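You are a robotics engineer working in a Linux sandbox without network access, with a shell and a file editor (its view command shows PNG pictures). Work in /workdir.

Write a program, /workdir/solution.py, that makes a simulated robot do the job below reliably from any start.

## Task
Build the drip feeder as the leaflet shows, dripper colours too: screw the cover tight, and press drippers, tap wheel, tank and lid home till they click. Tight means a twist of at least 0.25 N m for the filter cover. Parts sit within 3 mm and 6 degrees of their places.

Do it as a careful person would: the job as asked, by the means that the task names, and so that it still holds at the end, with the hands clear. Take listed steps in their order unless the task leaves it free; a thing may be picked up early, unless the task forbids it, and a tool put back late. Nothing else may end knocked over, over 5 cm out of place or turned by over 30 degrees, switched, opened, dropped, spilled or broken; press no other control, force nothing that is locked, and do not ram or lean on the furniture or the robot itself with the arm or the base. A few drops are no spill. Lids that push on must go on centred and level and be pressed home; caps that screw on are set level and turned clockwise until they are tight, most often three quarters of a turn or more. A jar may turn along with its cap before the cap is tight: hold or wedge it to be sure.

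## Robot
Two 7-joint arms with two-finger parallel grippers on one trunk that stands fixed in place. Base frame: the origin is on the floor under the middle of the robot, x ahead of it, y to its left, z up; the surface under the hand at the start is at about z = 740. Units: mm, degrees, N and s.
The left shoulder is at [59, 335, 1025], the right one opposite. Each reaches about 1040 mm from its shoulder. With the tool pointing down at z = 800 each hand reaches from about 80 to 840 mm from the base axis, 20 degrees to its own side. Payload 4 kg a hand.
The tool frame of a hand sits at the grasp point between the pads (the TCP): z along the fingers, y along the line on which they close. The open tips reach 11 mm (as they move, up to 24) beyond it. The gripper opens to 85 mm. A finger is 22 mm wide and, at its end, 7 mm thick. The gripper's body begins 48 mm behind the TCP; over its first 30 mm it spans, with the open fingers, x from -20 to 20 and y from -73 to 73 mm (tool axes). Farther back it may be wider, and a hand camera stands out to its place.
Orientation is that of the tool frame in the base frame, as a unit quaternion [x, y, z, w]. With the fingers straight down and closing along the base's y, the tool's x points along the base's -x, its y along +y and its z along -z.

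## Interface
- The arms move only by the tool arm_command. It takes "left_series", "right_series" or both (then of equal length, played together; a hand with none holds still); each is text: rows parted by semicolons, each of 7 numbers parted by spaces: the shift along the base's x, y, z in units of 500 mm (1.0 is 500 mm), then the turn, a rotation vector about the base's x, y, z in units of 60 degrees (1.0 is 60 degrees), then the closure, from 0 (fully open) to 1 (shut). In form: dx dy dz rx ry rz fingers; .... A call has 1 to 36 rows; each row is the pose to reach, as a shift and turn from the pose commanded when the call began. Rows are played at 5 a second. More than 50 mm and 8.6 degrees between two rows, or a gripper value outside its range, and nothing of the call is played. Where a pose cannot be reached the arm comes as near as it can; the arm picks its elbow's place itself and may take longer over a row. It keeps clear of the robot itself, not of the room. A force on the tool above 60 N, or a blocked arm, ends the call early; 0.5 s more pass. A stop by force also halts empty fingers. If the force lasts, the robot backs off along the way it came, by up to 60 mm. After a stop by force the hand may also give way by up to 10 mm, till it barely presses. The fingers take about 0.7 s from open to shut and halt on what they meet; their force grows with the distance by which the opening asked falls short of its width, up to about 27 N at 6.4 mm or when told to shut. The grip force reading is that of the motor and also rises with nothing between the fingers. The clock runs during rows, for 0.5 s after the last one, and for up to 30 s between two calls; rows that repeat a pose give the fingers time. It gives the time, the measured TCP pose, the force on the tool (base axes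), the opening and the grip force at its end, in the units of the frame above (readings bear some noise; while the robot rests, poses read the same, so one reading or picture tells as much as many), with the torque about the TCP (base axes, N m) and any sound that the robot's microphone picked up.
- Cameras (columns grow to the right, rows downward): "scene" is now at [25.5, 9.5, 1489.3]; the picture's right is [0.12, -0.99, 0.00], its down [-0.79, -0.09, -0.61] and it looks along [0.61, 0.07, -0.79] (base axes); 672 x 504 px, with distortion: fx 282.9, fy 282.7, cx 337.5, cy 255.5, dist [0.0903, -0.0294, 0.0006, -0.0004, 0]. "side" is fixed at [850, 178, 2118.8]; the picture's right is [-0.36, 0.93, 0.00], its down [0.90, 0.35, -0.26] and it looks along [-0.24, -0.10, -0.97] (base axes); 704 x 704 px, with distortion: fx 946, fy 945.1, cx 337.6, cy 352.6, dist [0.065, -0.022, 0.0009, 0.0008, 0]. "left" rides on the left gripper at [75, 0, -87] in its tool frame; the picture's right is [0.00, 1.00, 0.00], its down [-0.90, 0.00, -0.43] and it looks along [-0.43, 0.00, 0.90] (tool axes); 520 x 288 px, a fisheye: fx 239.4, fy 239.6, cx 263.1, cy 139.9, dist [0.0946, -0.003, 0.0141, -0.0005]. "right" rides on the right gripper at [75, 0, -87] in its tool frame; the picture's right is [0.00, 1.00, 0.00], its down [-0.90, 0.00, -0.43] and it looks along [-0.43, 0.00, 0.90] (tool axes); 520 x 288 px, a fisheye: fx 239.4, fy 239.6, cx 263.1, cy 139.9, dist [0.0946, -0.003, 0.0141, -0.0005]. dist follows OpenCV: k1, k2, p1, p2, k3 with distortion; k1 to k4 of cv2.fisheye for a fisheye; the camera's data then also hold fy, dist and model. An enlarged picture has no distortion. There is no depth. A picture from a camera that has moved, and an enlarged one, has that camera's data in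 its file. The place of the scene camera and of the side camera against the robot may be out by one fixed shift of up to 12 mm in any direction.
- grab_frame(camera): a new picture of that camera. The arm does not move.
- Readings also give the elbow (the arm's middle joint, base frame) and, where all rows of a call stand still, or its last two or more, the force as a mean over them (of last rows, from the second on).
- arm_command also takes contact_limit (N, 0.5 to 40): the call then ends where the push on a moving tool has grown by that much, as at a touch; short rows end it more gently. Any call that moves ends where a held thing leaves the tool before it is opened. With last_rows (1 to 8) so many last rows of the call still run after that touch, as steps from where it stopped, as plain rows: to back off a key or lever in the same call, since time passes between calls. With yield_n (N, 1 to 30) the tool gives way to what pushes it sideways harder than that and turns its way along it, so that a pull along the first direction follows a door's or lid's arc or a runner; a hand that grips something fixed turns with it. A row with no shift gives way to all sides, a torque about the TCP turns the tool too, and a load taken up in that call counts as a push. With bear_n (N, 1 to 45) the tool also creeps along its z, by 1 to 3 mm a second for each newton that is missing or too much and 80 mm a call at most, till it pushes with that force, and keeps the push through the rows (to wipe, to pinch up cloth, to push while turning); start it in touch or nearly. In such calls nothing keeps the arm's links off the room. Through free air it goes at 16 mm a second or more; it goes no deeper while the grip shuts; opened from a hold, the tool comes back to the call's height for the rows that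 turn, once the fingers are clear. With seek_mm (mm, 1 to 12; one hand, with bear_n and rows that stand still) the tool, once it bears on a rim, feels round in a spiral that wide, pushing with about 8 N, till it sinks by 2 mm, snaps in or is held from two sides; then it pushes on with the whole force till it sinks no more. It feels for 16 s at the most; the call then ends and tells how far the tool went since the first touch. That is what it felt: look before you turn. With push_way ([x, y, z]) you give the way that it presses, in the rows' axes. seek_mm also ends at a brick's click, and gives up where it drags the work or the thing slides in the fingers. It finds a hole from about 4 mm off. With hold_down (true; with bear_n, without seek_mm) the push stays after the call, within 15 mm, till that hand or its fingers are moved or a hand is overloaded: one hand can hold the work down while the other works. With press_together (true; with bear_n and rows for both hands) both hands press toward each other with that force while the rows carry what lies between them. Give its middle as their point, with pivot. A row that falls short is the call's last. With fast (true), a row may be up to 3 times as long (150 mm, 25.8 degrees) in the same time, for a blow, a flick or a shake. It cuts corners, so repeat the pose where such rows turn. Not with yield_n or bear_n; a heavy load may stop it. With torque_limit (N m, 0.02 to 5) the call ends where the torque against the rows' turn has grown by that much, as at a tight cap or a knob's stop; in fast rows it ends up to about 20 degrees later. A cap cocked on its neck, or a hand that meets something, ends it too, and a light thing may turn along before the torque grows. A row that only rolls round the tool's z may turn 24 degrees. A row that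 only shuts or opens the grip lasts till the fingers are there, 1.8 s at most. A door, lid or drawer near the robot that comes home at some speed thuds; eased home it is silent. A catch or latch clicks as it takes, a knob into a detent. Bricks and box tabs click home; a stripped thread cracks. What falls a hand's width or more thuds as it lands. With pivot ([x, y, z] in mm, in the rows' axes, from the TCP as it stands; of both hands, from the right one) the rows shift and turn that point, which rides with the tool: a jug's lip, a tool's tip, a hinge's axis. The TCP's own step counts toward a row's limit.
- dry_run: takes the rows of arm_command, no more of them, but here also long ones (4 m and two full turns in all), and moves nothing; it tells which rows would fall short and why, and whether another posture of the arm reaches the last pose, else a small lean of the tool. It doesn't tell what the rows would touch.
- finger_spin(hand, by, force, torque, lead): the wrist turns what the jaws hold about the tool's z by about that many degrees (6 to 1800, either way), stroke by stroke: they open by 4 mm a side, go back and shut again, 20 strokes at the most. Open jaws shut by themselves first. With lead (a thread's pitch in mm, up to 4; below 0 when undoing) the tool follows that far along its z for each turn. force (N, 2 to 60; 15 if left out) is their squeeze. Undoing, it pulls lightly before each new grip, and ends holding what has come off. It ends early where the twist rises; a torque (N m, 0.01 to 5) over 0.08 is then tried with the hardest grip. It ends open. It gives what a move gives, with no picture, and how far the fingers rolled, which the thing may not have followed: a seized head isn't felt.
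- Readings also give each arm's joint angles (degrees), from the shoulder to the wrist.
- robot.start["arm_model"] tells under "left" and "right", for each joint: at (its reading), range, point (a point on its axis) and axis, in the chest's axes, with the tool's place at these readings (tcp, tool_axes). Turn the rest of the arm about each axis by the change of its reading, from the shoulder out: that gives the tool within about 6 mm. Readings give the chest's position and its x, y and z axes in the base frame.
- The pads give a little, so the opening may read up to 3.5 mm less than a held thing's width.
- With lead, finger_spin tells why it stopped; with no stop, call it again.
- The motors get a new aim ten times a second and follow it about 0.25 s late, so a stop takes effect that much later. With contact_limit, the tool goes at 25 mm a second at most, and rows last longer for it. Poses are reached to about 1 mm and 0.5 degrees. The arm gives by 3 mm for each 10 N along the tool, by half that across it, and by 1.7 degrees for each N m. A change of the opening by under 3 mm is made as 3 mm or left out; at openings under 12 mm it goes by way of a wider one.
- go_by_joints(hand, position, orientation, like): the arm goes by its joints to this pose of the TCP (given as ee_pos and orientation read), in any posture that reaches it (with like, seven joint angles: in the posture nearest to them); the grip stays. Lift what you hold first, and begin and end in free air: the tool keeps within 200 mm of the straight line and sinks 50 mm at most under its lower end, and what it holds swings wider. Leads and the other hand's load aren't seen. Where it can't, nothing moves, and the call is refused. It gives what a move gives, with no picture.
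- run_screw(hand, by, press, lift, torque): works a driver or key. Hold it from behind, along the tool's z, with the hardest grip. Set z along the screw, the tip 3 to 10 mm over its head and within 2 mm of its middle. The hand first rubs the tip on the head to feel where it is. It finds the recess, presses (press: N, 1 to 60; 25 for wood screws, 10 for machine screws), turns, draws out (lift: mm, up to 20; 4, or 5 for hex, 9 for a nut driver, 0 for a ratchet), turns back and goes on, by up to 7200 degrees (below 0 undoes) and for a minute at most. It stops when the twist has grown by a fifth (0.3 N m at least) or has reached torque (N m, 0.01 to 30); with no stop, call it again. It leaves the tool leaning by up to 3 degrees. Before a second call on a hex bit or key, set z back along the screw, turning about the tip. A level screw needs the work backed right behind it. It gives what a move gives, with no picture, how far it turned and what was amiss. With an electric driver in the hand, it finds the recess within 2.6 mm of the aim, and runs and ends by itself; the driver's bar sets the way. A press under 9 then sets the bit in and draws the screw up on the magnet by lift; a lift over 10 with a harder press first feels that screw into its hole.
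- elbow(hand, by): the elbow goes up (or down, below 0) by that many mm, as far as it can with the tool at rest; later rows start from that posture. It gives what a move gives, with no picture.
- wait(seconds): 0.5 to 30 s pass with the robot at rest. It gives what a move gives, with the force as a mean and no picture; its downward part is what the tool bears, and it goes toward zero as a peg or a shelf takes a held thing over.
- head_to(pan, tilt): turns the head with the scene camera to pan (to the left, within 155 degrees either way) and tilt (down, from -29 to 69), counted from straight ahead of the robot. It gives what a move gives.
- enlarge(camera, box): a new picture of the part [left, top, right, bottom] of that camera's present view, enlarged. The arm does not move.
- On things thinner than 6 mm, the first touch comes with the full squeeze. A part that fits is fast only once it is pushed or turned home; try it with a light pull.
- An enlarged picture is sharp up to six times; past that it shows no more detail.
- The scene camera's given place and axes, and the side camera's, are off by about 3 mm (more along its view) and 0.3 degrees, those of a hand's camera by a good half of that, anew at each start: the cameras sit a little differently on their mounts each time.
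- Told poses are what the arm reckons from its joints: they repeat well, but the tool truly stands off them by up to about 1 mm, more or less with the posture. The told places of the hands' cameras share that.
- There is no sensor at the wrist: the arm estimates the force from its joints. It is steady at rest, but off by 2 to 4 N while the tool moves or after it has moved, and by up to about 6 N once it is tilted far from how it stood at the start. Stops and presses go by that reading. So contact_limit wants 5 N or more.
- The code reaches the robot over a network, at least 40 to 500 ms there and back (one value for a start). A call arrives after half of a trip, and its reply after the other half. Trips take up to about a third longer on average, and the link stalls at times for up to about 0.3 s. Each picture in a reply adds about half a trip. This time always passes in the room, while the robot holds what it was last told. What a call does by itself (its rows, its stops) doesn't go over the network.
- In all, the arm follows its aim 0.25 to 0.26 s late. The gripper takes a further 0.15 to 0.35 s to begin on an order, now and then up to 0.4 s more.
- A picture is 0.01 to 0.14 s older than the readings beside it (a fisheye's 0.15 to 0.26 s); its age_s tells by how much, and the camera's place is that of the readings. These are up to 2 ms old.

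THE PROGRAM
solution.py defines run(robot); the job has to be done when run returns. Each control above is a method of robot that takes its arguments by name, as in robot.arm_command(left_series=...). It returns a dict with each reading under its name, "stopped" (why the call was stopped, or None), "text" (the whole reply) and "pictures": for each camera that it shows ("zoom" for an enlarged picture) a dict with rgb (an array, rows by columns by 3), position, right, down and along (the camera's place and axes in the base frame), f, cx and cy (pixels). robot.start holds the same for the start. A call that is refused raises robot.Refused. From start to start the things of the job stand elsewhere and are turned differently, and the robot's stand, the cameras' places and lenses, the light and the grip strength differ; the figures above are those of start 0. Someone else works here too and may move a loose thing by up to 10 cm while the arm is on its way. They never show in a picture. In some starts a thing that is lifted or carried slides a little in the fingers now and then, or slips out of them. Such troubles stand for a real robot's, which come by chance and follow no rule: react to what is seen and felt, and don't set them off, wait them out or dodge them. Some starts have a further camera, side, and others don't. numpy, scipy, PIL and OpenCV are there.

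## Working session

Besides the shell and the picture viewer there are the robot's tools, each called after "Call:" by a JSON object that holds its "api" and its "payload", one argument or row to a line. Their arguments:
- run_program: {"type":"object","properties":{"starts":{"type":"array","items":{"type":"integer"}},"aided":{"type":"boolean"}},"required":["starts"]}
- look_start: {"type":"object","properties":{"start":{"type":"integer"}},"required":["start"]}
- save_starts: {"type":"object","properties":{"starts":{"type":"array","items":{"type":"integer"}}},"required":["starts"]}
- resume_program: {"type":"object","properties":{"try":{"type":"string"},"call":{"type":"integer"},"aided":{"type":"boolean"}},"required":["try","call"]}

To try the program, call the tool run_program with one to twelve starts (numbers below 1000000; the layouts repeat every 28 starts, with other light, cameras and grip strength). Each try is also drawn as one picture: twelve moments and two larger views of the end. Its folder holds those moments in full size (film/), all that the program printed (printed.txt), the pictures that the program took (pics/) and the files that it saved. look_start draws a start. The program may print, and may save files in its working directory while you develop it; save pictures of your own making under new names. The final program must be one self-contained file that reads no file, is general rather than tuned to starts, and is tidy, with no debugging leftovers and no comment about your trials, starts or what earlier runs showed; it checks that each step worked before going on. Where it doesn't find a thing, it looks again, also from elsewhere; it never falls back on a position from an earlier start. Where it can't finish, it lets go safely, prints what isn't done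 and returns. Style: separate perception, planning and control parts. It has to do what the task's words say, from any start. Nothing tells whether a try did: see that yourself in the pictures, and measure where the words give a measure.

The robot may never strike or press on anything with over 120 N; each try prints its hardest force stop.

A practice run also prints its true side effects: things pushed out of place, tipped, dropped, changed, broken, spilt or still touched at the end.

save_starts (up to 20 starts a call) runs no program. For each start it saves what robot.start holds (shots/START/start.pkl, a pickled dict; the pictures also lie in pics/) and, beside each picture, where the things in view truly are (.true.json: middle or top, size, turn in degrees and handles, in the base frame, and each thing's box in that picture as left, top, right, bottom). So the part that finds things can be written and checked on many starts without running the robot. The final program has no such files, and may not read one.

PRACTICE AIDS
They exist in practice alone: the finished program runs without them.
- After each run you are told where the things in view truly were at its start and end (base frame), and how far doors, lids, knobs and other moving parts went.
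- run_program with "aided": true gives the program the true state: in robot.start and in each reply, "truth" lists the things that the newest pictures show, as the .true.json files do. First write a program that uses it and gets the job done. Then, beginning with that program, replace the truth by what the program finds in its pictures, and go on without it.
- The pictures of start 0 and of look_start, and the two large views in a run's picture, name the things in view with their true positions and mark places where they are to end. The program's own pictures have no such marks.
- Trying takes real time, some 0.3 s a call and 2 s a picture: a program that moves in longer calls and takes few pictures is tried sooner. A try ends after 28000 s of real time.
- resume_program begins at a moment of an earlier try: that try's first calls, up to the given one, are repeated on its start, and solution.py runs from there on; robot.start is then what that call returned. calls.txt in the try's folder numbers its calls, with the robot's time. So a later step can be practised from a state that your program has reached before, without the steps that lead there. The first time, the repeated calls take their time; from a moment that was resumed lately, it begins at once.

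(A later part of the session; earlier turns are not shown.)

```bash
cd /workdir; cat src/e2_grasps.py src/f_control.py
```

```text
# ----------------------------------------------------------------------------------------
# Planning: grasps
# ----------------------------------------------------------------------------------------

STANDOFF = 70.0     # how far back from a grasp the hand stops to look
HOVER = 22.0        # how far above its mate's rim a part is held to be lined up
FINGER_ROOM = 3.0   # how far each finger opens to let go
GRAZE = 2.0         # fingers that come down to a part need that much less room beneath them
ROOMS = ((8.0, 0.0), (5.0, 0.5), (2.8, 1.5))   # gaps for the open fingers beside a part, and their costs
AZIMUTHS = np.arange(0.0, 360.0, 10.0)


@dataclass(eq=False)
class Holds:
    """Ways to hold a part by its sides, all with the same lean of the tool from the part's axis."""
    lean: float
    width: float
    middles: np.ndarray   # of the part, in the tool frame
    costs: np.ndarray

    def poses(self, part):
        """Tool places [hold, azimuth] and tool axes [azimuth], all round the part's axis."""
        R = np.array([*basis(part.axis), part.axis]).T @ turn(UP, AZIMUTHS) @ tool_axes(0.0, self.lean)
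        return part.centre - (R @ self.middles.T).transpose(2, 0, 1), R

    def only(self, chosen):
        return replace(self, middles=self.middles[chosen], costs=self.costs[chosen])


@dataclass
class Grasp:
    """Which arm takes a part and where, how wide it opens for it, and where it takes it to."""
    arm: object
    part: Part
    tool: Frame
    width: float
    opening: float
    goal: Frame
    seat: Part   # None if the part is only laid out in the open
    cost: float

    @property
    def standoff(self):
        return self.tool.shifted(-STANDOFF * self.tool.R[:, 2])


@cache
def list_holds(shape):
    """Holds with enough of the pads on the part and nothing else of the gripper near it, best first."""
    groups = {}
    leans = (-55.0, -45.0, -35.0, -24.0, -12.0, 0.0, 10.0, 20.0, 32.0, 45.0, 57.0, 67.0, 77.0, 87.0)
    for (low, high, band_cost), lean in itertools.product(FITTINGS[shape].bands, leans):
        width, axis = shape.width_at((low + high) / 2), turn(Y, -lean) @ -UP
        tip, spheres = Gripper.tip(width), Gripper.spheres(width + 4)
        for aside, depth in itertools.product((-7, -3.5, 0, 3.5, 7), (0.5, 2, 4, 6, 9, 13)):
            middle = vec(aside, 0, tip - depth) - axis * (low + high) / 2
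            line = middle + np.linspace(low, high, 24)[:, None] * axis
            contact = np.clip(np.minimum(11 - np.abs(line[:, 0]), tip - line[:, 2]) / 4, 0, 1).mean() * (high - low)
            solids = Part(shape, "", middle, axis).solids()
            if contact > 3 and clearance(solids, np.zeros((1, 3)), np.eye(3)[None], spheres)[0] > 1.2:
                cost = band_cost + 3 * shortfall(contact, min(high - low, 14)) + abs(aside) / 14
                groups.setdefault((lean, width), []).append((middle, cost + max(lean / 60, -lean / 30)))
    holds = [Holds(*key, *map(np.array, zip(*group))) for key, group in groups.items()]
    return sorted(holds, key=lambda group: group.costs.min())


def list_pinches(part):
    """Poses in which level fingers close on two opposite spots of a part: (cost, pose, width), best first."""
    rims = np.array(part.hulls()).reshape(-1, 2, 24, 3)
    points = np.vstack([(rims[:, 0] + share * (rims[:, 1] - rims[:, 0])).reshape(-1, 3) for share in np.linspace(0, 1, 11)])
    pinches = []
    yaws = np.degrees(np.arctan2(part.axis[1], part.axis[0])) + np.arange(0.0, 360.0, 5.0)
    for yaw, lean in [*itertools.product(yaws, [0.0]), *itertools.product(yaws[::2], (20.0, -20.0, 40.0, -40.0, 55.0, 68.0))]:
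        R = tool_axes(yaw, lean)
        local = (points - part.centre) @ R
        by_its_faces = abs(R[:, 1] @ part.axis) > 0.999
        for aside, depth in itertools.product((0, -4, 4, -7, 7), (3, 5, 7.5) + (-6,) * int(by_its_faces)):
            between = local[(np.abs(local[:, 0] - aside) < 11) & (local[:, 2] < depth)]
            if not len(between):
                continue
            low, high = (between[np.abs(between[:, 1] - end) < 0.3].mean(0)
                         for end in (between[:, 1].min(), between[:, 1].max()))
            width, middle, skew = high[1] - low[1], (low + high) / 2, angle_between(high - low, Y)
            overlap = min(min(11 - abs(spot[0] - aside), depth - spot[2]) for spot in (low, high))
            if 10 < width < 72 and skew < 55 and overlap > 1:
                cost = skew / 10 + max(skew - 18, 0) / 4 + norm(middle[::2]) / 8 + 3 * shortfall(overlap, 5) + abs(lean) / 40
                pinches.append((cost, Frame(part.centre + R @ vec(aside, middle[1], depth - Gripper.tip(width)), R), width))
    return sorted(pinches, key=lambda pinch: pinch[0])


def resting_cost(shape, axis):
    """How far a part that is let go with its axis like this is from resting in a handy way."""
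    tilt = angle_between(axis, UP)
    lying = np.abs(tilt - 90) / 15
    if shape.long:
        return lying if shape.peg else np.minimum(lying, (90 - np.abs(tilt - 90)) / 5)
    return np.where(tilt < 65, tilt / 15, 5 + np.maximum(tilt - 90, 0) / 4)


class GraspPlanner:
    """Weighs the ways in which one arm can move one part: by room for the hand, posture and the way to go.

    With `close`, the hand is at the part already and is to turn only a little.
    """

    def __init__(self, world, arm, part, close=False):
        self.world, self.arm, self.part, self.close = world, arm, part, close
        self.solids = obstacles(world, arm.model, without=part)

    def finger_costs(self, p, R, width, room):
        spheres = np.vstack([Gripper.finger_spheres(opening) for opening in (width, min(width + 2 * room, 85))])
        gaps, cloth = clearance(self.solids, p, R, spheres, 4.0), clearance(self.world.heaps, p, R, spheres, 8.0)
        return np.where(gaps > 0.7, 6 * shortfall(gaps, 3.5) ** 2 + np.minimum(3 * shortfall(cloth, 8), 9), np.inf)

    def hand_costs(self, p, R, back, first):
        """Costs of reaching these poses and those `back` from them, and the postures that it takes.

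        `first` tells that they are the next poses that the arm goes to.
        """
        gaps, cloth = (np.minimum(*(clearance(solids, one, R, Gripper.body_spheres(), 20.0) for one in (p, p + back)))
                       for solids in (self.solids, self.world.heaps))
        costs = np.where(gaps > 6, 3 * shortfall(gaps, 20) ** 2 + np.minimum(2 * shortfall(cloth, 20), 9), np.inf)
        for pose in self.world.shunned:
            costs += 2.5 * (norm(p - pose.p) < 30) * (turn_between(R, pose.R) < 25)
        (joints, there), (_, before) = self.arm.model.postures(p, R), self.arm.model.postures(p + back, R)
        worst = np.maximum(there, before) + first * np.abs(joints - self.arm.joints).max(-1) / 200
        if first and self.close:
            costs += turn_between(R, self.arm.tool.R) / 30
        return costs + worst.min(1), joints[np.arange(len(p)), worst.argmin(1)]

    def rate(self, p, R, back, width, rooms, first=False):
        """For tool places [hold, way] and axes [way]: costs, the best gaps for the fingers, and postures [way]."""
        hand, joints = self.hand_costs(p.mean(0), R, back, first)
        costs, gaps = np.full(p.shape[:2], np.inf), np.zeros(p.shape[:2])
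        holds, ways = np.nonzero(np.isfinite(hand) & np.ones((len(p), 1), bool))
        for room, extra in rooms[::-1]:
            if len(holds):
                cost = hand[ways] + extra + self.finger_costs(p[holds, ways], R[ways], width, room)
                better = cost < costs[holds, ways]
                holds, ways = holds[better], ways[better]
                costs[holds, ways], gaps[holds, ways] = cost[better], room
        return costs, gaps, joints

    def rate_taking(self, p, R, width):
        costs, gaps, joints = self.rate(p + GRAZE * UP, R, -STANDOFF * R[:, :, 2], width, ROOMS, first=True)
        return costs, np.minimum(width + 2 * gaps, 85), joints

    def rate_leaving(self, p, R, rise, width, first=False):
        costs, _, joints = self.rate(p, R, (rise + HOVER) * UP, width, [(FINGER_ROOM, 0.0)], first)
        return costs, joints

    def suits(self, R):
        """Which of these tool axes are worth weighing."""
        return turn_between(R, self.arm.tool.R) < 22 if self.close else R[..., 2, 2] < 0.2

    def fitting(self, bound):
        """The best grasp that brings the part to its seat in one go, if it costs under `bound`."""
        part, fitting, best = self.part, FITTINGS[self.part.shape], None
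        seat = next(seat for seat in self.world.seats if seat.kind == part.kind)
        ends = [part, replace(part, axis=-part.axis)] if part.shape is SCREEN else [part]
        for holds, part in itertools.product(list_holds(seat.shape), ends):
            if holds.costs.min() >= bound:
                break
            holds = holds.only(holds.costs < bound)
            p, R = holds.poses(part)
            ways = self.suits(R)
            if not ways.any():
                continue
            p, R = p[:, ways], R[ways]
            taking, openings, joints = self.rate_taking(p, R, holds.width)
            taking += holds.costs[:, None]
            chosen = np.flatnonzero(taking.min(1) < bound)
            if not len(chosen):
                continue
            goal_p, goal_R = holds.only(chosen).poses(seat)
            seating, goal_joints = self.rate_leaving(goal_p, goal_R, fitting.entry, holds.width - 3 * fitting.soft)
            total = taking[chosen, :, None] + seating[:, None] + np.abs(joints[:, None] - goal_joints).max(-1) / 150
            h, a, b = np.unravel_index(total.argmin(), total.shape)
            if total[h, a, b] < bound:
                bound = total[h, a, b]
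                best = Grasp(self.arm, part, Frame(p[chosen[h], a], R[a]), holds.width, openings[chosen[h], a],
                             Frame(goal_p[h, b], goal_R[b]), seat, bound)
        return best

    def seating(self, home, seat):
        """The best of the poses that `home` gives when turned round the seat, or None if none has room."""
        spins = turn(UP, AZIMUTHS)
        p, R = seat.centre + spins @ (home.p - seat.centre), spins @ home.R
        costs, _ = self.rate_leaving(p[None], R, FITTINGS[seat.shape].entry, self.arm.opening, first=True)
        return Frame(p[costs.argmin()], R[costs.argmin()]) if np.isfinite(costs.min()) else None

    @cached_property
    def open_place(self):
        """The nearest spot on the bare table that has room all round and is in easy reach."""
        spots = [(x, y, TABLE_Z + 8) for x in range(360, 720, 15) for y in range(-480, 481, 15)]
        spots = np.array([spot for spot in spots if inset(self.world.table, spot) > 140], float)
        room = np.min([solid.distance(spots) for solid in self.solids[1:] + self.world.heaps], 0)
        reach = norm((spots - self.arm.model.shoulder)[:, :2])
        costs = 12 * shortfall(room, self.part.shape.half + 45) + np.abs(reach - 450) / 150
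        return spots[(costs + norm(spots - self.part.centre) / 200).argmin()]

    def laying(self, tool, joints, width):
        """The best pose in which to let go of the part, held as by `tool`, in the open, and its cost."""
        load, place = self.part.moved(tool.inverse()), self.open_place
        tipped = np.array([tool_axes(0.0, lean) for lean in np.arange(-48.0, 73.0, 12.0)])
        resting = resting_cost(load.shape, tipped @ load.axis)
        best = None, np.inf
        for i in np.argsort(resting):
            if resting[i] < best[1]:
                rise = 1.5 - ((np.vstack(load.hulls()) - load.centre) @ tipped[i].T)[:, 2].min()
                R = turn(UP, AZIMUTHS) @ tipped[i]
                p = vec(*place[:2], TABLE_Z + rise) - R @ load.centre
                p[:, 2] += max(1.5 - clearance(self.solids[:1], p[:1], R[:1], Gripper.finger_spheres(width))[0], 0)
                costs, postures = self.rate_leaving(p[None], R, 0, width)
                facing = R @ load.axis @ unit(self.arm.model.shoulder - place)
                costs = costs[0] + resting[i] + np.abs(joints - postures).max(-1) / 150 + 0.4 * (1 - facing)
                if costs.min() < best[1]:
                    best = Frame(p[costs.argmin()], R[costs.argmin()]), costs.min()
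        return best

    def shifting(self, bound):
        """The best grasp that takes the part out into the open and lays it down there, if it costs under `bound`."""
        best = None
        for cost, tool, width in list_pinches(self.part):
            p, R = tool.p[None], tool.R[None]
            if cost + 1 >= bound:
                break
            if not self.suits(tool.R) or np.isinf(self.finger_costs(p + GRAZE * UP, R, width, ROOMS[-1][0])):
                continue
            taking, openings, joints = self.rate_taking(p[None], R, width)
            cost += taking[0, 0]
            if cost + 1 < bound:
                goal, laying = self.laying(tool, joints[0], width)
                if cost + laying < bound:
                    bound = cost + laying
                    best = Grasp(self.arm, self.part, tool, width, openings[0, 0], goal, None, bound)
        return best


def pose_cost(world, arm, pose):
    """How hard it is for an empty hand to take a pose; infinite if it is out of reach or has no room."""
    return GraspPlanner(world, arm, None).hand_costs(pose.p[None], pose.R[None], 0 * UP, True)[0][0]


def plan_overlooks(world, arms, point, distance):
    """Arms and poses from which a hand's camera looks out and down at a point, the easiest first."""
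    axes = [(tool_axes(180.0, -lean), lean / 12) for lean in (0.0, 12.0, 24.0, 40.0)]
    stops = [(arm, Frame(point - R @ vec(-20, 0, distance), R), extra) for arm in arms for R, extra in axes]
    return [stop[:2] for stop in sorted(stops, key=lambda stop: pose_cost(world, *stop[:2]) + stop[2])[:3]]


def plan_inspection(world, arm, point):
    """The best pose from which a hand's camera sees a point aslant."""
    R = turn(UP, AZIMUTHS) @ tool_axes(0.0, -25.0)
    p = point - 85 * R[:, :, 2]
    costs, _ = GraspPlanner(world, arm, None).hand_costs(p, R, 0 * UP, True)
    return Frame(p[costs.argmin()], R[costs.argmin()])


def plan_screwing(world, arms, middle):
    """The arm, and its poses before and at the cover with this middle, that best screw it down; None if none reaches it."""
    R, best = turn(UP, AZIMUTHS) @ tool_axes(0.0), (np.inf, None)
    place = middle + (Gripper.tip(2 * COVER.radius) - 14) * UP
    for arm, lean in itertools.product(arms, (0.0, 12.0)):
        leaning = turn(unit(cross(place - arm.model.shoulder, UP)), lean)
        before = place + leaning @ UP * 55
        planner = GraspPlanner(world, arm, None)
        costs = lean / 6 + sum(planner.hand_costs(np.tile(p, (len(R), 1)), axes, 0 * UP, True)[0]
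                               for p, axes in ((place, R), (before, leaning @ R)))
        if costs.min() < best[0]:
            best = costs.min(), (arm, Frame(before, leaning @ R[costs.argmin()]), Frame(place, R[costs.argmin()]))
    return best[1]


def plan_next_grasp(world, arms, patience):
    """The best grasp towards the next step of the leaflet, or None.

    A part goes straight to its seat if that is easy, and else into the open first.
    `patience` tells how often that has been done in vain.
    """
    planners = [GraspPlanner(world, arm, part) for part in world.loose if part.shape is world.seats[0].shape for arm in arms]
    for way, bound in ((GraspPlanner.fitting, 8.5 + 3 * patience), (GraspPlanner.shifting, 12),
                       (GraspPlanner.fitting, 25), (GraspPlanner.shifting, 35)):
        best = None
        for planner in planners:
            best = way(planner, best.cost if best else bound) or best
        if best:
            return best
    return None


# ----------------------------------------------------------------------------------------
# Control: the link to the robot, the cameras and the motions of one arm
# ----------------------------------------------------------------------------------------

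class Trouble(Exception):
    """A step that did not work and may be tried again."""


class NoWay(Trouble):
    """A hand cannot get to a pose."""


class Link:
    """Calls the robot and keeps its newest readings."""

    def __init__(self, robot):
        self.robot = robot
        self.readings = dict(robot.start)
        self.clicks = 0

    def call(self, name, **arguments):
        try:
            reply = getattr(self.robot, name)(**arguments)
        except self.robot.Refused as refusal:
            raise Trouble(f"{name} was refused: {refusal}") from refusal
        self.readings.update(reply)
        self.clicks += bool(re.search(r"^heard:.*(snap|click)", reply["text"], re.MULTILINE))
        return reply


class Camera:
    """Takes enlarged pictures. `correction` is how far it truly sits from its told place on its carrier."""

    def __init__(self, link, name, picture, carrier):
        self.link, self.name, self.carrier = link, name, carrier
        self.whole = View.of(picture)
        self.mount = carrier().inverse() @ self.whole.frame
        self.fisheye, self.distortion = picture.get("model") == "fisheye", picture.get("dist", (0, 0))[:2]
        self.correction = np.zeros(3)

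    def pixels(self, points):
        """Where points show in the whole, distorted picture."""
        local = (self.carrier() @ self.mount).to_local(points)
        radius = norm(local[..., :2])[..., None] + 1e-9
        spread = np.arctan2(radius, local[..., 2:])
        spread = spread if self.fisheye else np.tan(np.minimum(spread, 0.95))
        bent = spread * (1 + self.distortion[0] * spread ** 2 + self.distortion[1] * spread ** 4)
        return self.whole.middle + self.whole.focal * bent * local[..., :2] / radius

    def enlarge(self, middle, half):
        half = half * min(1, *((self.whole.size / 2 - 0.1) / half))
        middle = np.clip(middle, half + 0.05, self.whole.size - half - 0.05)
        reply = self.link.call("enlarge", camera=self.name, box=np.r_[middle - half, middle + half].tolist())
        view = View.of(reply["pictures"]["zoom"])
        view.frame = view.frame.shifted(self.carrier().R @ self.correction)
        return view

    def look(self, points):
        """A square picture that just holds these points."""
        pixels = self.pixels(points)
        return self.enlarge((pixels.min(0) + pixels.max(0)) / 2, np.full(2, max(*np.ptp(pixels, axis=0), 48) / 2))

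    def scan(self, points, columns=3, rows=2):
        """A large picture of these points, put together from tiles."""
        pixels = np.clip(self.pixels(points), 0, self.whole.size)
        low, high = pixels.min(0), pixels.max(0)
        half = self.whole.size * (0.53 * (high - low) / (columns, rows) / self.whole.size).max()
        step = (high - low) / (columns, rows)
        return View.mosaic([self.enlarge(low + (vec(column, row) + 0.5) * step, half)
                            for row in range(rows) for column in range(columns)])


class Arm:
    """One arm with its gripper and its camera."""

    FULL_OPENING = 85.2
    MOST_ROWS = 34   # of a call's 36, two are kept for coming to rest

    def __init__(self, link, name):
        self.link, self.name = link, name
        chest = Frame(vec(*link.readings["chest position"]), np.array(link.readings["chest axes"]).T)
        self.model = ArmModel(link.readings["arm_model"][name], chest)
        self.camera = Camera(link, name, link.robot.start["pictures"][name], lambda: self.tool)
        self.asked_opening = self.FULL_OPENING
        self.load = None   # the part in the fingers, in the tool frame

    def reading(self, key):
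        return np.array(self.link.readings[f"{self.name}_{key}"], float)

    @property
    def tool(self):
        return Frame(self.reading("ee_pos"), Rotation.from_quat(self.reading("orientation")).as_matrix())

    @property
    def joints(self):
        return self.reading("joint angles")

    @property
    def opening(self):
        return float(self.reading("opening"))

    @property
    def gripper(self):
        return Gripper(self.tool, self.opening)

    @property
    def holding(self):
        return self.load is not None and self.opening > self.asked_opening + 1

    @property
    def held(self):
        return self.load.moved(self.tool)

    def series(self, poses):
        """The rows that lead through these poses, as the argument of a call."""
        tool, closure = self.tool, 1 - self.asked_opening / self.FULL_OPENING
        rows = [(*(pose.p - tool.p) / 500, *rotvec(pose.R @ tool.R.T) / 60, closure) for pose in poses]
        return {f"{self.name}_series": ";".join(" ".join(f"{v:.6f}" for v in row) for row in rows)}

    def one_call(self, poses):
        """As many of the poses as one call can hold: its turns count from its start, up to half a turn."""
        angles = turn_between(np.array([pose.R for pose in poses[:self.MOST_ROWS]]), self.tool.R)
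        return poses[:np.argmax(np.r_[angles > 165, True])]

    def can_play(self, poses):
        return "fall short" not in self.link.call("dry_run", **self.series(self.one_call(poses)))["text"]

    def play(self, poses, **options):
        """One call. A stop is trouble unless the options ask for one; then it is told."""
        stopped = self.link.call("arm_command", **self.series(poses), **options)["stopped"]
        if stopped and not options:
            raise Trouble(f"the {self.name} arm was {stopped}")
        if self.load is not None and not self.holding:
            raise Trouble(f"the {self.load.name} is not in the fingers")
        return bool(stopped)

    def move(self, target, step=25.0, **options):
        """Go straight to a pose, `step` mm a row, easing out at the end."""
        shift, spin = target.p - self.tool.p, rotvec(target.R @ self.tool.R.T)
        count = int(np.clip(np.ceil(max(norm(shift) / step, norm(spin) / 6)), 1, self.MOST_ROWS))
        shares = np.r_[np.arange(1, count) / count, 1 - 0.3 / count, 1]
        return self.play([Frame(self.tool.p + s * shift, turns(s * spin) @ self.tool.R) for s in shares], **options)

    def shift(self, by, step=25.0, **options):
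        return self.move(self.tool.shifted(by), step, **options)

    def press(self, force, **options):
        self.play([self.tool] * 8, bear_n=force, push_way=[0, 0, -1], **options)

    def set_fingers(self, opening):
        self.asked_opening = float(np.clip(opening, 0, self.FULL_OPENING))
        self.play([self.tool] * 3)

    def release(self, opening):
        self.load = None
        self.set_fingers(opening)

    def spin(self, degrees, torque, pitch):
        """Turn a cap clockwise; tells how far the fingers rolled and whether the twist rose to `torque`."""
        text = self.link.call("finger_spin", hand=self.name, by=degrees, force=60, torque=torque, lead=pitch)["text"]
        self.asked_opening = self.opening
        rolled = re.search(r"fingers rolled: (-?[\d.]+)", text)
        return float(rolled[1]) if rolled else 0.0, "rose to the torque asked for" in text
```

```bash
cd /workdir; cat src/g_cell.py src/h_task.py
```

```text
# ----------------------------------------------------------------------------------------
# Control: moving about the table and looking at it
# ----------------------------------------------------------------------------------------

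SURVEY_CORNERS = np.array([(380, -760, TABLE_Z), (380, 760, TABLE_Z), (170, 0, TABLE_Z), (1060, 0, 1010)])
CUBE = np.vstack([np.eye(3), -np.eye(3)])


class Workcell:
    """Both arms and the head, and what they have found out about the table."""

    def __init__(self, robot):
        self.link = Link(robot)
        self.arms = [Arm(self.link, name) for name in ("left", "right")]
        self.head = None
        self.world = None
        self.doubted = []   # parts that a close look did not find where they were thought to be

    def path_planner(self, arm):
        spheres = [Gripper.spheres(arm.opening), part_spheres(arm.load) if arm.load else Gripper.finger_spheres(arm.asked_opening)]
        solids = obstacles(self.world, arm.model) + self.world.heaps if self.world else []
        return PathPlanner(arm.model, solids, np.vstack(spheres), GENTLE if arm.load else BRISK)

    def travel(self, arm, goal):
        """Bring a hand to a pose by a clear way."""
        planner, rest = self.path_planner(arm), []
        for _ in range(8):
            routes = itertools.chain([rest] if rest else [], planner.routes(arm.joints, arm.tool, goal))
            rows = next(filter(arm.can_play, itertools.islice(routes, 12)), None)
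            if rows is None:
                break
            batch = arm.one_call(rows)
            arm.play(batch + 2 * batch[-1:])
            rest = rows[len(batch):]
            if not rest and arm.tool.is_near(goal, 4, 3):
                return
        raise NoWay(f"the {arm.name} hand finds no clear way")

    def withdraw(self, arm):
        arm.shift(self.path_planner(arm).way_out(arm.joints, arm.tool), 12)

    def park(self, arm):
        place = parking_place(arm.model.side)
        if norm(arm.tool.p - place) > 20:
            goals = [Frame(place, tool_axes(yaw)) for yaw in AZIMUTHS]
            rated = [arm.model.best_posture(goal, arm.joints) for goal in goals]
            self.travel(arm, goals[np.argmin([cost + np.abs(joints - arm.joints).max() / 100 for joints, cost in rated])])

    def make_room(self, working=None):
        """Park the arms that are not the working one."""
        for arm in self.arms:
            if arm is not working:
                self.park(arm)

    def visit(self, arm, pose, opening):
        self.make_room(arm)
        arm.asked_opening = opening
        self.travel(arm, pose)

    def tour(self, stops):
        """Go to each of these (arm, pose) that can be reached, and give the arm once it is there."""
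        for arm, pose in stops:
            if np.isfinite(pose_cost(self.world, arm, pose)):
                try:
                    self.visit(arm, pose, Arm.FULL_OPENING)
                except NoWay:
                    continue
                yield arm

    def calibrate(self, arm):
        """Find out where a hand's camera truly sits, against one background or another."""
        for place in (parking_place(arm.model.side), vec(450, 250 * arm.model.side, 1000)):
            arm.asked_opening = 60
            self.travel(arm, Frame(place, arm.tool.R))
            view = arm.camera.look(arm.tool.to_world([(0, -45, 0), (0, 45, 0), (0, 0, 20)]))
            error = find_camera_error(view, arm.gripper)
            if error is not None:
                arm.camera.correction = error
                return

    def overview(self, pan):
        """A large picture of the whole table from the head."""
        self.make_room()
        self.link.call("head_to", pan=pan, tilt=50)
        picture = self.link.call("grab_frame", camera="scene")["pictures"]["scene"]
        self.head = Camera(self.link, "scene", picture, lambda: Frame(np.zeros(3), np.eye(3)))
        return self.head.scan(SURVEY_CORNERS, 4, 2)

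    def get_bearings(self):
        """Find the fixtures, what the leaflet asks for, and the parts."""
        self.world = None
        for arm in self.arms:
            self.calibrate(arm)
        for pan in (0, 15, -15):
            view = self.overview(pan)
            world = find_fixtures(view)
            if min(world.board.score, world.feeder.score, world.leaflet.score) > LEAST_SCORE:
                break
        else:
            raise Trouble("the board, the feeder's base or the leaflet is not to be seen")
        self.world, rough = world, world.feeder
        self.locate_feeder()
        self.head.correction = world.feeder.centre - rough.centre
        motion = Frame(self.head.correction, np.eye(3))
        view.frame, world.leaflet = motion @ view.frame, world.leaflet.moved(motion)
        world.board = Board(Frame(vec(*motion.to_world(world.board.centre)[:2], BOARD_Z), world.board.frame.R))
        colours = self.read_leaflet(view)
        world.seats = [Part(shape, COLOURS.get(shape) or colours[i], world.feeder.frame.to_world(place), UP)
                       for shape, fitting in FITTINGS.items() for i, place in enumerate(fitting.places)]
        world.loose = find_loose(view, world, world.missing(), False)
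        world.heaps = find_heaps(view, world)
        self.sweep()

    def locate_feeder(self):
        """Measure the place of the feeder's base from close by."""
        world, rough = self.world, self.world.feeder
        rise = max([200] + [part.centre[2] + part.shape.half + 80 - BOARD_Z for part in world.built])
        place = vec(*rough.centre[:2], BOARD_Z)
        for arm in self.tour(plan_overlooks(world, self.arms, place, rise)):
            feeder = find_fixture(arm.camera.look(rough.solids()[0].corners()), Feeder, [place], 1)
            if feeder.score > 0.45:
                world.move_feeder(feeder)
                return
        raise Trouble("the feeder's base is not to be made out")

    def read_leaflet(self, overview):
        """The dripper colours: from the overview, from a closer picture or with a hand's camera."""
        def views():
            yield overview
            self.make_room()
            yield self.head.look(panel)
            for arm in self.tour(plan_overlooks(self.world, self.arms, panel.mean(0) - 130 * X, 160)):
                yield arm.camera.look(panel)

        leaflet = self.world.leaflet
        panel = leaflet.sheet.to_world([(0, 0, 0), (0, -leaflet.WIDTH / 2, 0), (0, -leaflet.WIDTH / 4, leaflet.LENGTH / 3)])
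        for view in views():
            colours = read_colour_order(view, leaflet)
            if colours:
                return colours
        raise Trouble("the leaflet's dripper colours are not to be read")

    def survey(self):
        """Look at the whole table again."""
        self.make_room()
        world, view = self.world, self.head.scan(SURVEY_CORNERS, 4, 2)
        feeder = find_fixture(view, Feeder, [world.feeder.centre], 2)
        moved = feeder.score > LEAST_SCORE and not feeder.frame.is_near(world.feeder.frame, 5, 2)
        if moved:
            world.move_feeder(feeder)
        world.take_in(find_loose(view, world, [seat.kind for seat in world.seats], hidden_by(view, solids_of(self.doubted))))
        world.heaps = find_heaps(view, world)
        if moved:
            self.locate_feeder()
        self.sweep()

    def sweep(self):
        """Look for the missing parts with the hands' cameras, from one place after another."""
        world = self.world
        stops = ((arm, Frame(vec(x, y * arm.model.side, 1030), tool_axes(yaw)))
                 for x, yaw in ((470, 180), (640, 0), (370, 0)) for arm in self.arms for y in (130, 480) if world.missing())
        for arm in self.tour(stops):
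            view = arm.camera.scan(arm.tool.to_world((-30, 0, 290) + CUBE * (220, 300, 0)), 2, 2)
            world.loose += find_loose(view, world, world.missing(), hidden_by(view, arm.gripper.solids() + solids_of(world.loose), 3))

    def look_again(self, arm, part):
        """A loose part as a hand's camera finds it now."""
        view = arm.camera.look(part.centre + (part.shape.half + part.shape.radius + 15) * CUBE)
        self.world.forget(part)
        found = find_again(view, self.world, part, arm.gripper)
        if found is None:
            self.doubted.append(part)
            raise Trouble(f"the {part.name} is not where it was")
        self.world.loose.append(found)
        return found

    def look_at_load(self, arm, strict=True):
        view = arm.camera.look(arm.held.centre + (arm.load.shape.size + 8) * CUBE)
        part = fit_held(view, arm.gripper, arm.held)
        if part is not None:
            arm.load = part.moved(arm.tool.inverse())
        elif strict:
            raise Trouble(f"the {arm.load.name} is not to be made out in the fingers")

    def track_feeder(self, arm, point):
        """The feeder's base is loose and creeps: find it anew, as this arm reckons it, most truly around a point."""
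        world = self.world
        blockers = arm.gripper.solids() + solids_of(world.loose + ([arm.held] if arm.load else []))
        feeder = fit_feeder(arm.camera.look(point + 150 * CUBE), world, point, blockers, 12)
        if feeder is None:
            raise Trouble("the feeder is not where it was")
        world.move_feeder(feeder)
        world.move_feeder(fit_feeder(arm.camera.look(point + 65 * CUBE), world, point, blockers, 2) or feeder)

    def look_at_seat(self, arm, seat):
        """Where the middle of the held part is to go. The seal follows the screen, which has some play."""
        self.track_feeder(arm, seat.at(-seat.shape.half))
        if seat.shape is not SEAL:
            return seat.centre
        screen = self.world.built[-1]
        blockers = arm.gripper.solids() + arm.held.solids() + self.world.feeder.solids()
        screen = fit_upright(arm.camera.look(seat.centre + 40 * CUBE), screen, blockers) or screen
        return vec(*screen.centre[:2], seat.centre[2])

    def inspect(self, arm, seat, rise=0.0):
        """Look aslant at a part that was let go, `rise` over its seat. Gives it as it sits, and whether that is right."""
        self.travel(arm, plan_inspection(self.world, arm, seat.at(seat.shape.half + rise)))
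        self.track_feeder(arm, seat.centre)
        wanted = replace(seat, centre=seat.centre + rise * UP)
        view = arm.camera.look(wanted.centre + (seat.shape.size + 15) * CUBE)
        blockers = arm.gripper.solids() + self.world.floors()
        part = fit_seated(view, wanted, blockers)
        if part is None:
            return wanted, False
        if norm(cross(part.centre - wanted.centre, unit(part.centre - view.eye))) > 2.7 or angle_between(part.axis, UP) > 5.5:
            return part, False
        return fit_upright(view, wanted, blockers) or wanted, True


# ----------------------------------------------------------------------------------------
# Control: building the feeder
# ----------------------------------------------------------------------------------------

class Builder:
    """Takes the leaflet's steps one by one, checks each, and starts a step afresh after trouble."""

    MOST_ROUNDS, MOST_SETBACKS = 80, 16
    PUSHES = (12, 18, 25, 34)   # forces (N) that are tried in turn till a part clicks
    PITCH = 3.0                 # of the cover's thread
    MOST_TURN = 1700.0          # degrees by which it is turned in one go
    SNUG, TIGHT = 0.4, 0.6      # twists (N m) that end its run down and its last pull

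    def __init__(self, robot):
        self.cell = Workcell(robot)
        self.ready = False      # the table has been measured
        self.upset = False      # something went wrong, and the table has to be looked at again
        self.on_thread = False  # the cover rests on its thread and has yet to be screwed down
        self.threaded = 0.0     # how far it has been turned
        self.patience = 0       # how often a part was shifted since one was last built in
        self.planned = []       # the tool poses of the attempt under way

    @property
    def world(self):
        return self.cell.world

    def undone(self):
        return [seat.name for seat in self.world.seats] if self.ready else ["all of the feeder"]

    def fetch(self, grasp):
        """Look at a part from close by and pick it up. Gives the grasp as made, or None if it no longer suits."""
        arm = grasp.arm
        self.cell.visit(arm, grasp.standoff, grasp.opening)
        planner = GraspPlanner(self.world, arm, self.cell.look_again(arm, grasp.part), close=True)
        grasp = (planner.fitting if grasp.seat else planner.shifting)(grasp.cost + 2.5)
        if grasp is None or not grasp.standoff.is_near(arm.tool, 30, 25):
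            return None
        arm.asked_opening = grasp.opening
        arm.move(grasp.standoff)
        arm.move(grasp.tool.shifted(-30 * grasp.tool.R[:, 2]))
        if arm.move(grasp.tool, 5, contact_limit=8) and norm(arm.tool.p - grasp.tool.p) > 3:
            arm.move(grasp.standoff)
            raise Trouble(f"the fingers met something on their way to the {grasp.part.name}")
        arm.set_fingers(grasp.width - 5 if FITTINGS[grasp.part.shape].soft else 0)
        if arm.opening < arm.asked_opening + 1:
            arm.move(grasp.standoff)
            raise Trouble(f"the fingers missed the {grasp.part.name}")
        self.world.forget(grasp.part)
        arm.load = grasp.part.moved(arm.tool.inverse())
        if grasp.seat:
            arm.load.centre[1] = 0
        arm.shift(50 * UP, 15)
        return grasp

    def lay_down(self, arm, goal):
        self.cell.travel(arm, goal.shifted(HOVER * UP))
        arm.move(goal, 5, contact_limit=6)
        part = arm.held
        self.world.loose.append(part)
        arm.release(arm.opening + 16)
        self.cell.withdraw(arm)
        self.cell.look_again(arm, part)

    def line_up(self, arm, seat):
        """Bring the held part just over its mate. Gives the tool pose that would put it home."""
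        entry = FITTINGS[seat.shape].entry
        for _ in range(4):
            self.cell.look_at_load(arm)
            part, target = arm.held, self.cell.look_at_seat(arm, seat)
            home = arm.tool.turned(align(part.axis, UP), part.centre).shifted(target - part.centre)
            above = home.shifted((entry + 7) * UP)
            settled = arm.tool.is_near(above, 2, 4)
            if not arm.tool.is_near(home.shifted((arm.tool.p - home.p) * UP), 5, 10):
                home = GraspPlanner(self.world, arm, part, close=True).seating(home, replace(seat, centre=target))
                if home is None:
                    raise Trouble(f"the {part.name} has slid too far in the fingers")
                self.cell.travel(arm, home.shifted((entry + HOVER) * UP))
            else:
                arm.move(above, 8)
                if settled:
                    return home
        raise Trouble(f"the {seat.name} does not come to rest over its place")

    def insert(self, arm, home, fitting):
        """Lower the held part into its seat and press it home if it is to click. Tells whether it got there."""
        def deep():
            return (arm.tool.p - home.p)[2] < fitting.thread + 3.5

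        clicks = self.cell.link.clicks
        arm.move(home.shifted((fitting.thread - (6 if fitting.clicks else 2)) * UP), 2.5, contact_limit=6)
        if not deep() and not fitting.soft:
            arm.press(self.PUSHES[0], seek_mm=4)
        for force in self.PUSHES:
            if fitting.clicks and self.cell.link.clicks == clicks and (arm.tool.p - home.p)[2] < 6:
                arm.press(force)
        return self.cell.link.clicks > clicks if fitting.clicks else deep()

    def install(self, grasp):
        arm, seat, fitting = grasp.arm, grasp.seat, FITTINGS[grasp.seat.shape]
        hover = (fitting.entry + HOVER) * UP
        self.cell.travel(arm, grasp.goal.shifted(hover))
        for _ in range(3):
            home = self.line_up(arm, seat)
            if self.insert(arm, home, fitting):
                break
            arm.move(home.shifted(hover), 8)
        else:
            raise Trouble(f"the {seat.name} does not go home")
        part = replace(seat, centre=seat.centre + fitting.thread * UP, spoke=arm.held.spoke)
        if fitting.clicks:
            self.tick_off(seat, part)
        else:
            self.world.loose.append(part)
        arm.release(grasp.width + 2 * FINGER_ROOM)
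        self.cell.withdraw(arm)
        if not fitting.clicks:
            part = self.check_seated(arm, seat, fitting.thread)
            self.on_thread = bool(fitting.thread)
            if not self.on_thread:
                self.tick_off(seat, part)

    def check_seated(self, arm, seat, rise):
        """The part that was let go at this seat, as it sits there. It counts as loose until it is ticked off."""
        part, right = self.cell.inspect(arm, seat, rise)
        self.world.loose = [other for other in self.world.loose if other.shape is not seat.shape] + [part]
        if not right:
            raise Trouble(f"the {seat.name} does not sit right")
        return part

    def tick_off(self, seat, part):
        self.world.forget(part)
        self.world.seats.remove(seat)
        self.world.built.append(part)
        self.patience, self.cell.doubted, self.world.shunned = 0, [], []

    def screw_cover(self):
        """Screw the cover down. If it jams on the way, it is undone again, to be set on afresh."""
        seat = self.world.seats[0]
        plan = plan_screwing(self.world, self.cell.arms, seat.at(FITTINGS[COVER].thread))
        if plan is None:
            raise Trouble("no hand reaches the filter cover from above")
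        arm, before, there = plan
        self.planned, place = [before, there], seat.centre
        self.cell.visit(arm, before, 2 * COVER.radius + 18)
        self.cell.track_feeder(arm, seat.centre)
        before, there = before.shifted(seat.centre - place), there.shifted(seat.centre - place)
        if arm.move(there, 5, contact_limit=8) and norm(arm.tool.p - there.p) > 3:
            arm.move(before)
            raise Trouble("the fingers met something on their way to the filter cover")
        tight, turned = False, 0.0
        while not tight and turned < self.MOST_TURN - 10:
            rolled, snug = arm.spin(self.MOST_TURN - turned, self.SNUG, self.PITCH)
            tight, turned = snug and rolled < 10, turned + max(rolled, 30)
            if snug:
                arm.spin(20, self.TIGHT, self.PITCH)
        self.threaded += turned
        if tight and self.threaded < 180 * FITTINGS[COVER].thread / self.PITCH:
            arm.spin(-self.threaded - 90, 1.0, -self.PITCH)
            arm.release(2 * COVER.radius + 18)
            self.on_thread, self.threaded = False, 0.0
        arm.move(before, 12)
        if not tight or not self.on_thread:
            raise Trouble("the filter cover does not screw down tight")
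        self.tick_off(seat, self.check_seated(arm, seat, 0.0))
        self.on_thread = False

    def put_aside(self, arm):
        """Lay down in the open whatever a hand still holds."""
        if arm.load:
            self.cell.link.call("wait", seconds=1)
        if arm.holding:
            self.cell.look_at_load(arm, strict=False)
            goal, _ = GraspPlanner(self.world, arm, arm.held).laying(arm.tool, arm.joints, arm.opening)
            if goal is None:
                raise Trouble(f"there is no room to lay the {arm.load.name} down")
            self.planned = [goal]
            self.lay_down(arm, goal)
        arm.load = None

    def advance(self):
        """Do the next thing that is to be done."""
        self.planned = []
        if not self.ready:
            self.cell.get_bearings()
            self.ready, self.upset = True, False
        if self.upset:
            for arm in self.cell.arms:
                self.put_aside(arm)
            self.cell.survey()
            self.upset = False
        if self.on_thread:
            self.screw_cover()
            return
        grasp = plan_next_grasp(self.world, self.cell.arms, self.patience)
        if grasp is None:
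            raise Trouble(f"the {self.world.seats[0].name} is not found, or not within reach")
        self.planned = [grasp.tool, grasp.goal]
        grasp = self.fetch(grasp)
        if grasp and grasp.seat:
            self.install(grasp)
        elif grasp:
            self.patience += 1
            self.lay_down(grasp.arm, grasp.goal)
        else:
            self.world.shunned += self.planned[:1]

    def let_go(self, arm):
        """Free a hand for good: its load is lowered till it touches, and the hand is parked."""
        if arm.holding:
            arm.shift((TABLE_Z - arm.held.centre[2]) * UP, 5, contact_limit=6)
            self.world.loose.append(arm.held)
            arm.release(arm.opening + 16)
            self.cell.withdraw(arm)
        arm.load = None
        self.cell.park(arm)

    def build(self):
        setbacks = 0
        for _ in range(self.MOST_ROUNDS):
            if not self.undone() or setbacks >= self.MOST_SETBACKS:
                break
            try:
                self.advance()
            except Trouble as trouble:
                print(f"Setback: {trouble}.")
                setbacks, self.upset = setbacks + 1, True
                if self.ready:
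                    self.world.shunned += self.planned
        for step, arm in itertools.product((self.put_aside, self.let_go), self.cell.arms):
            try:
                step(arm)
            except Trouble as trouble:
                print(f"While clearing the hands: {trouble}.")
        print(f"Not done: {', '.join(self.undone())}." if self.undone() else "The drip feeder is built.")


def run(robot):
    Builder(robot).build()
```

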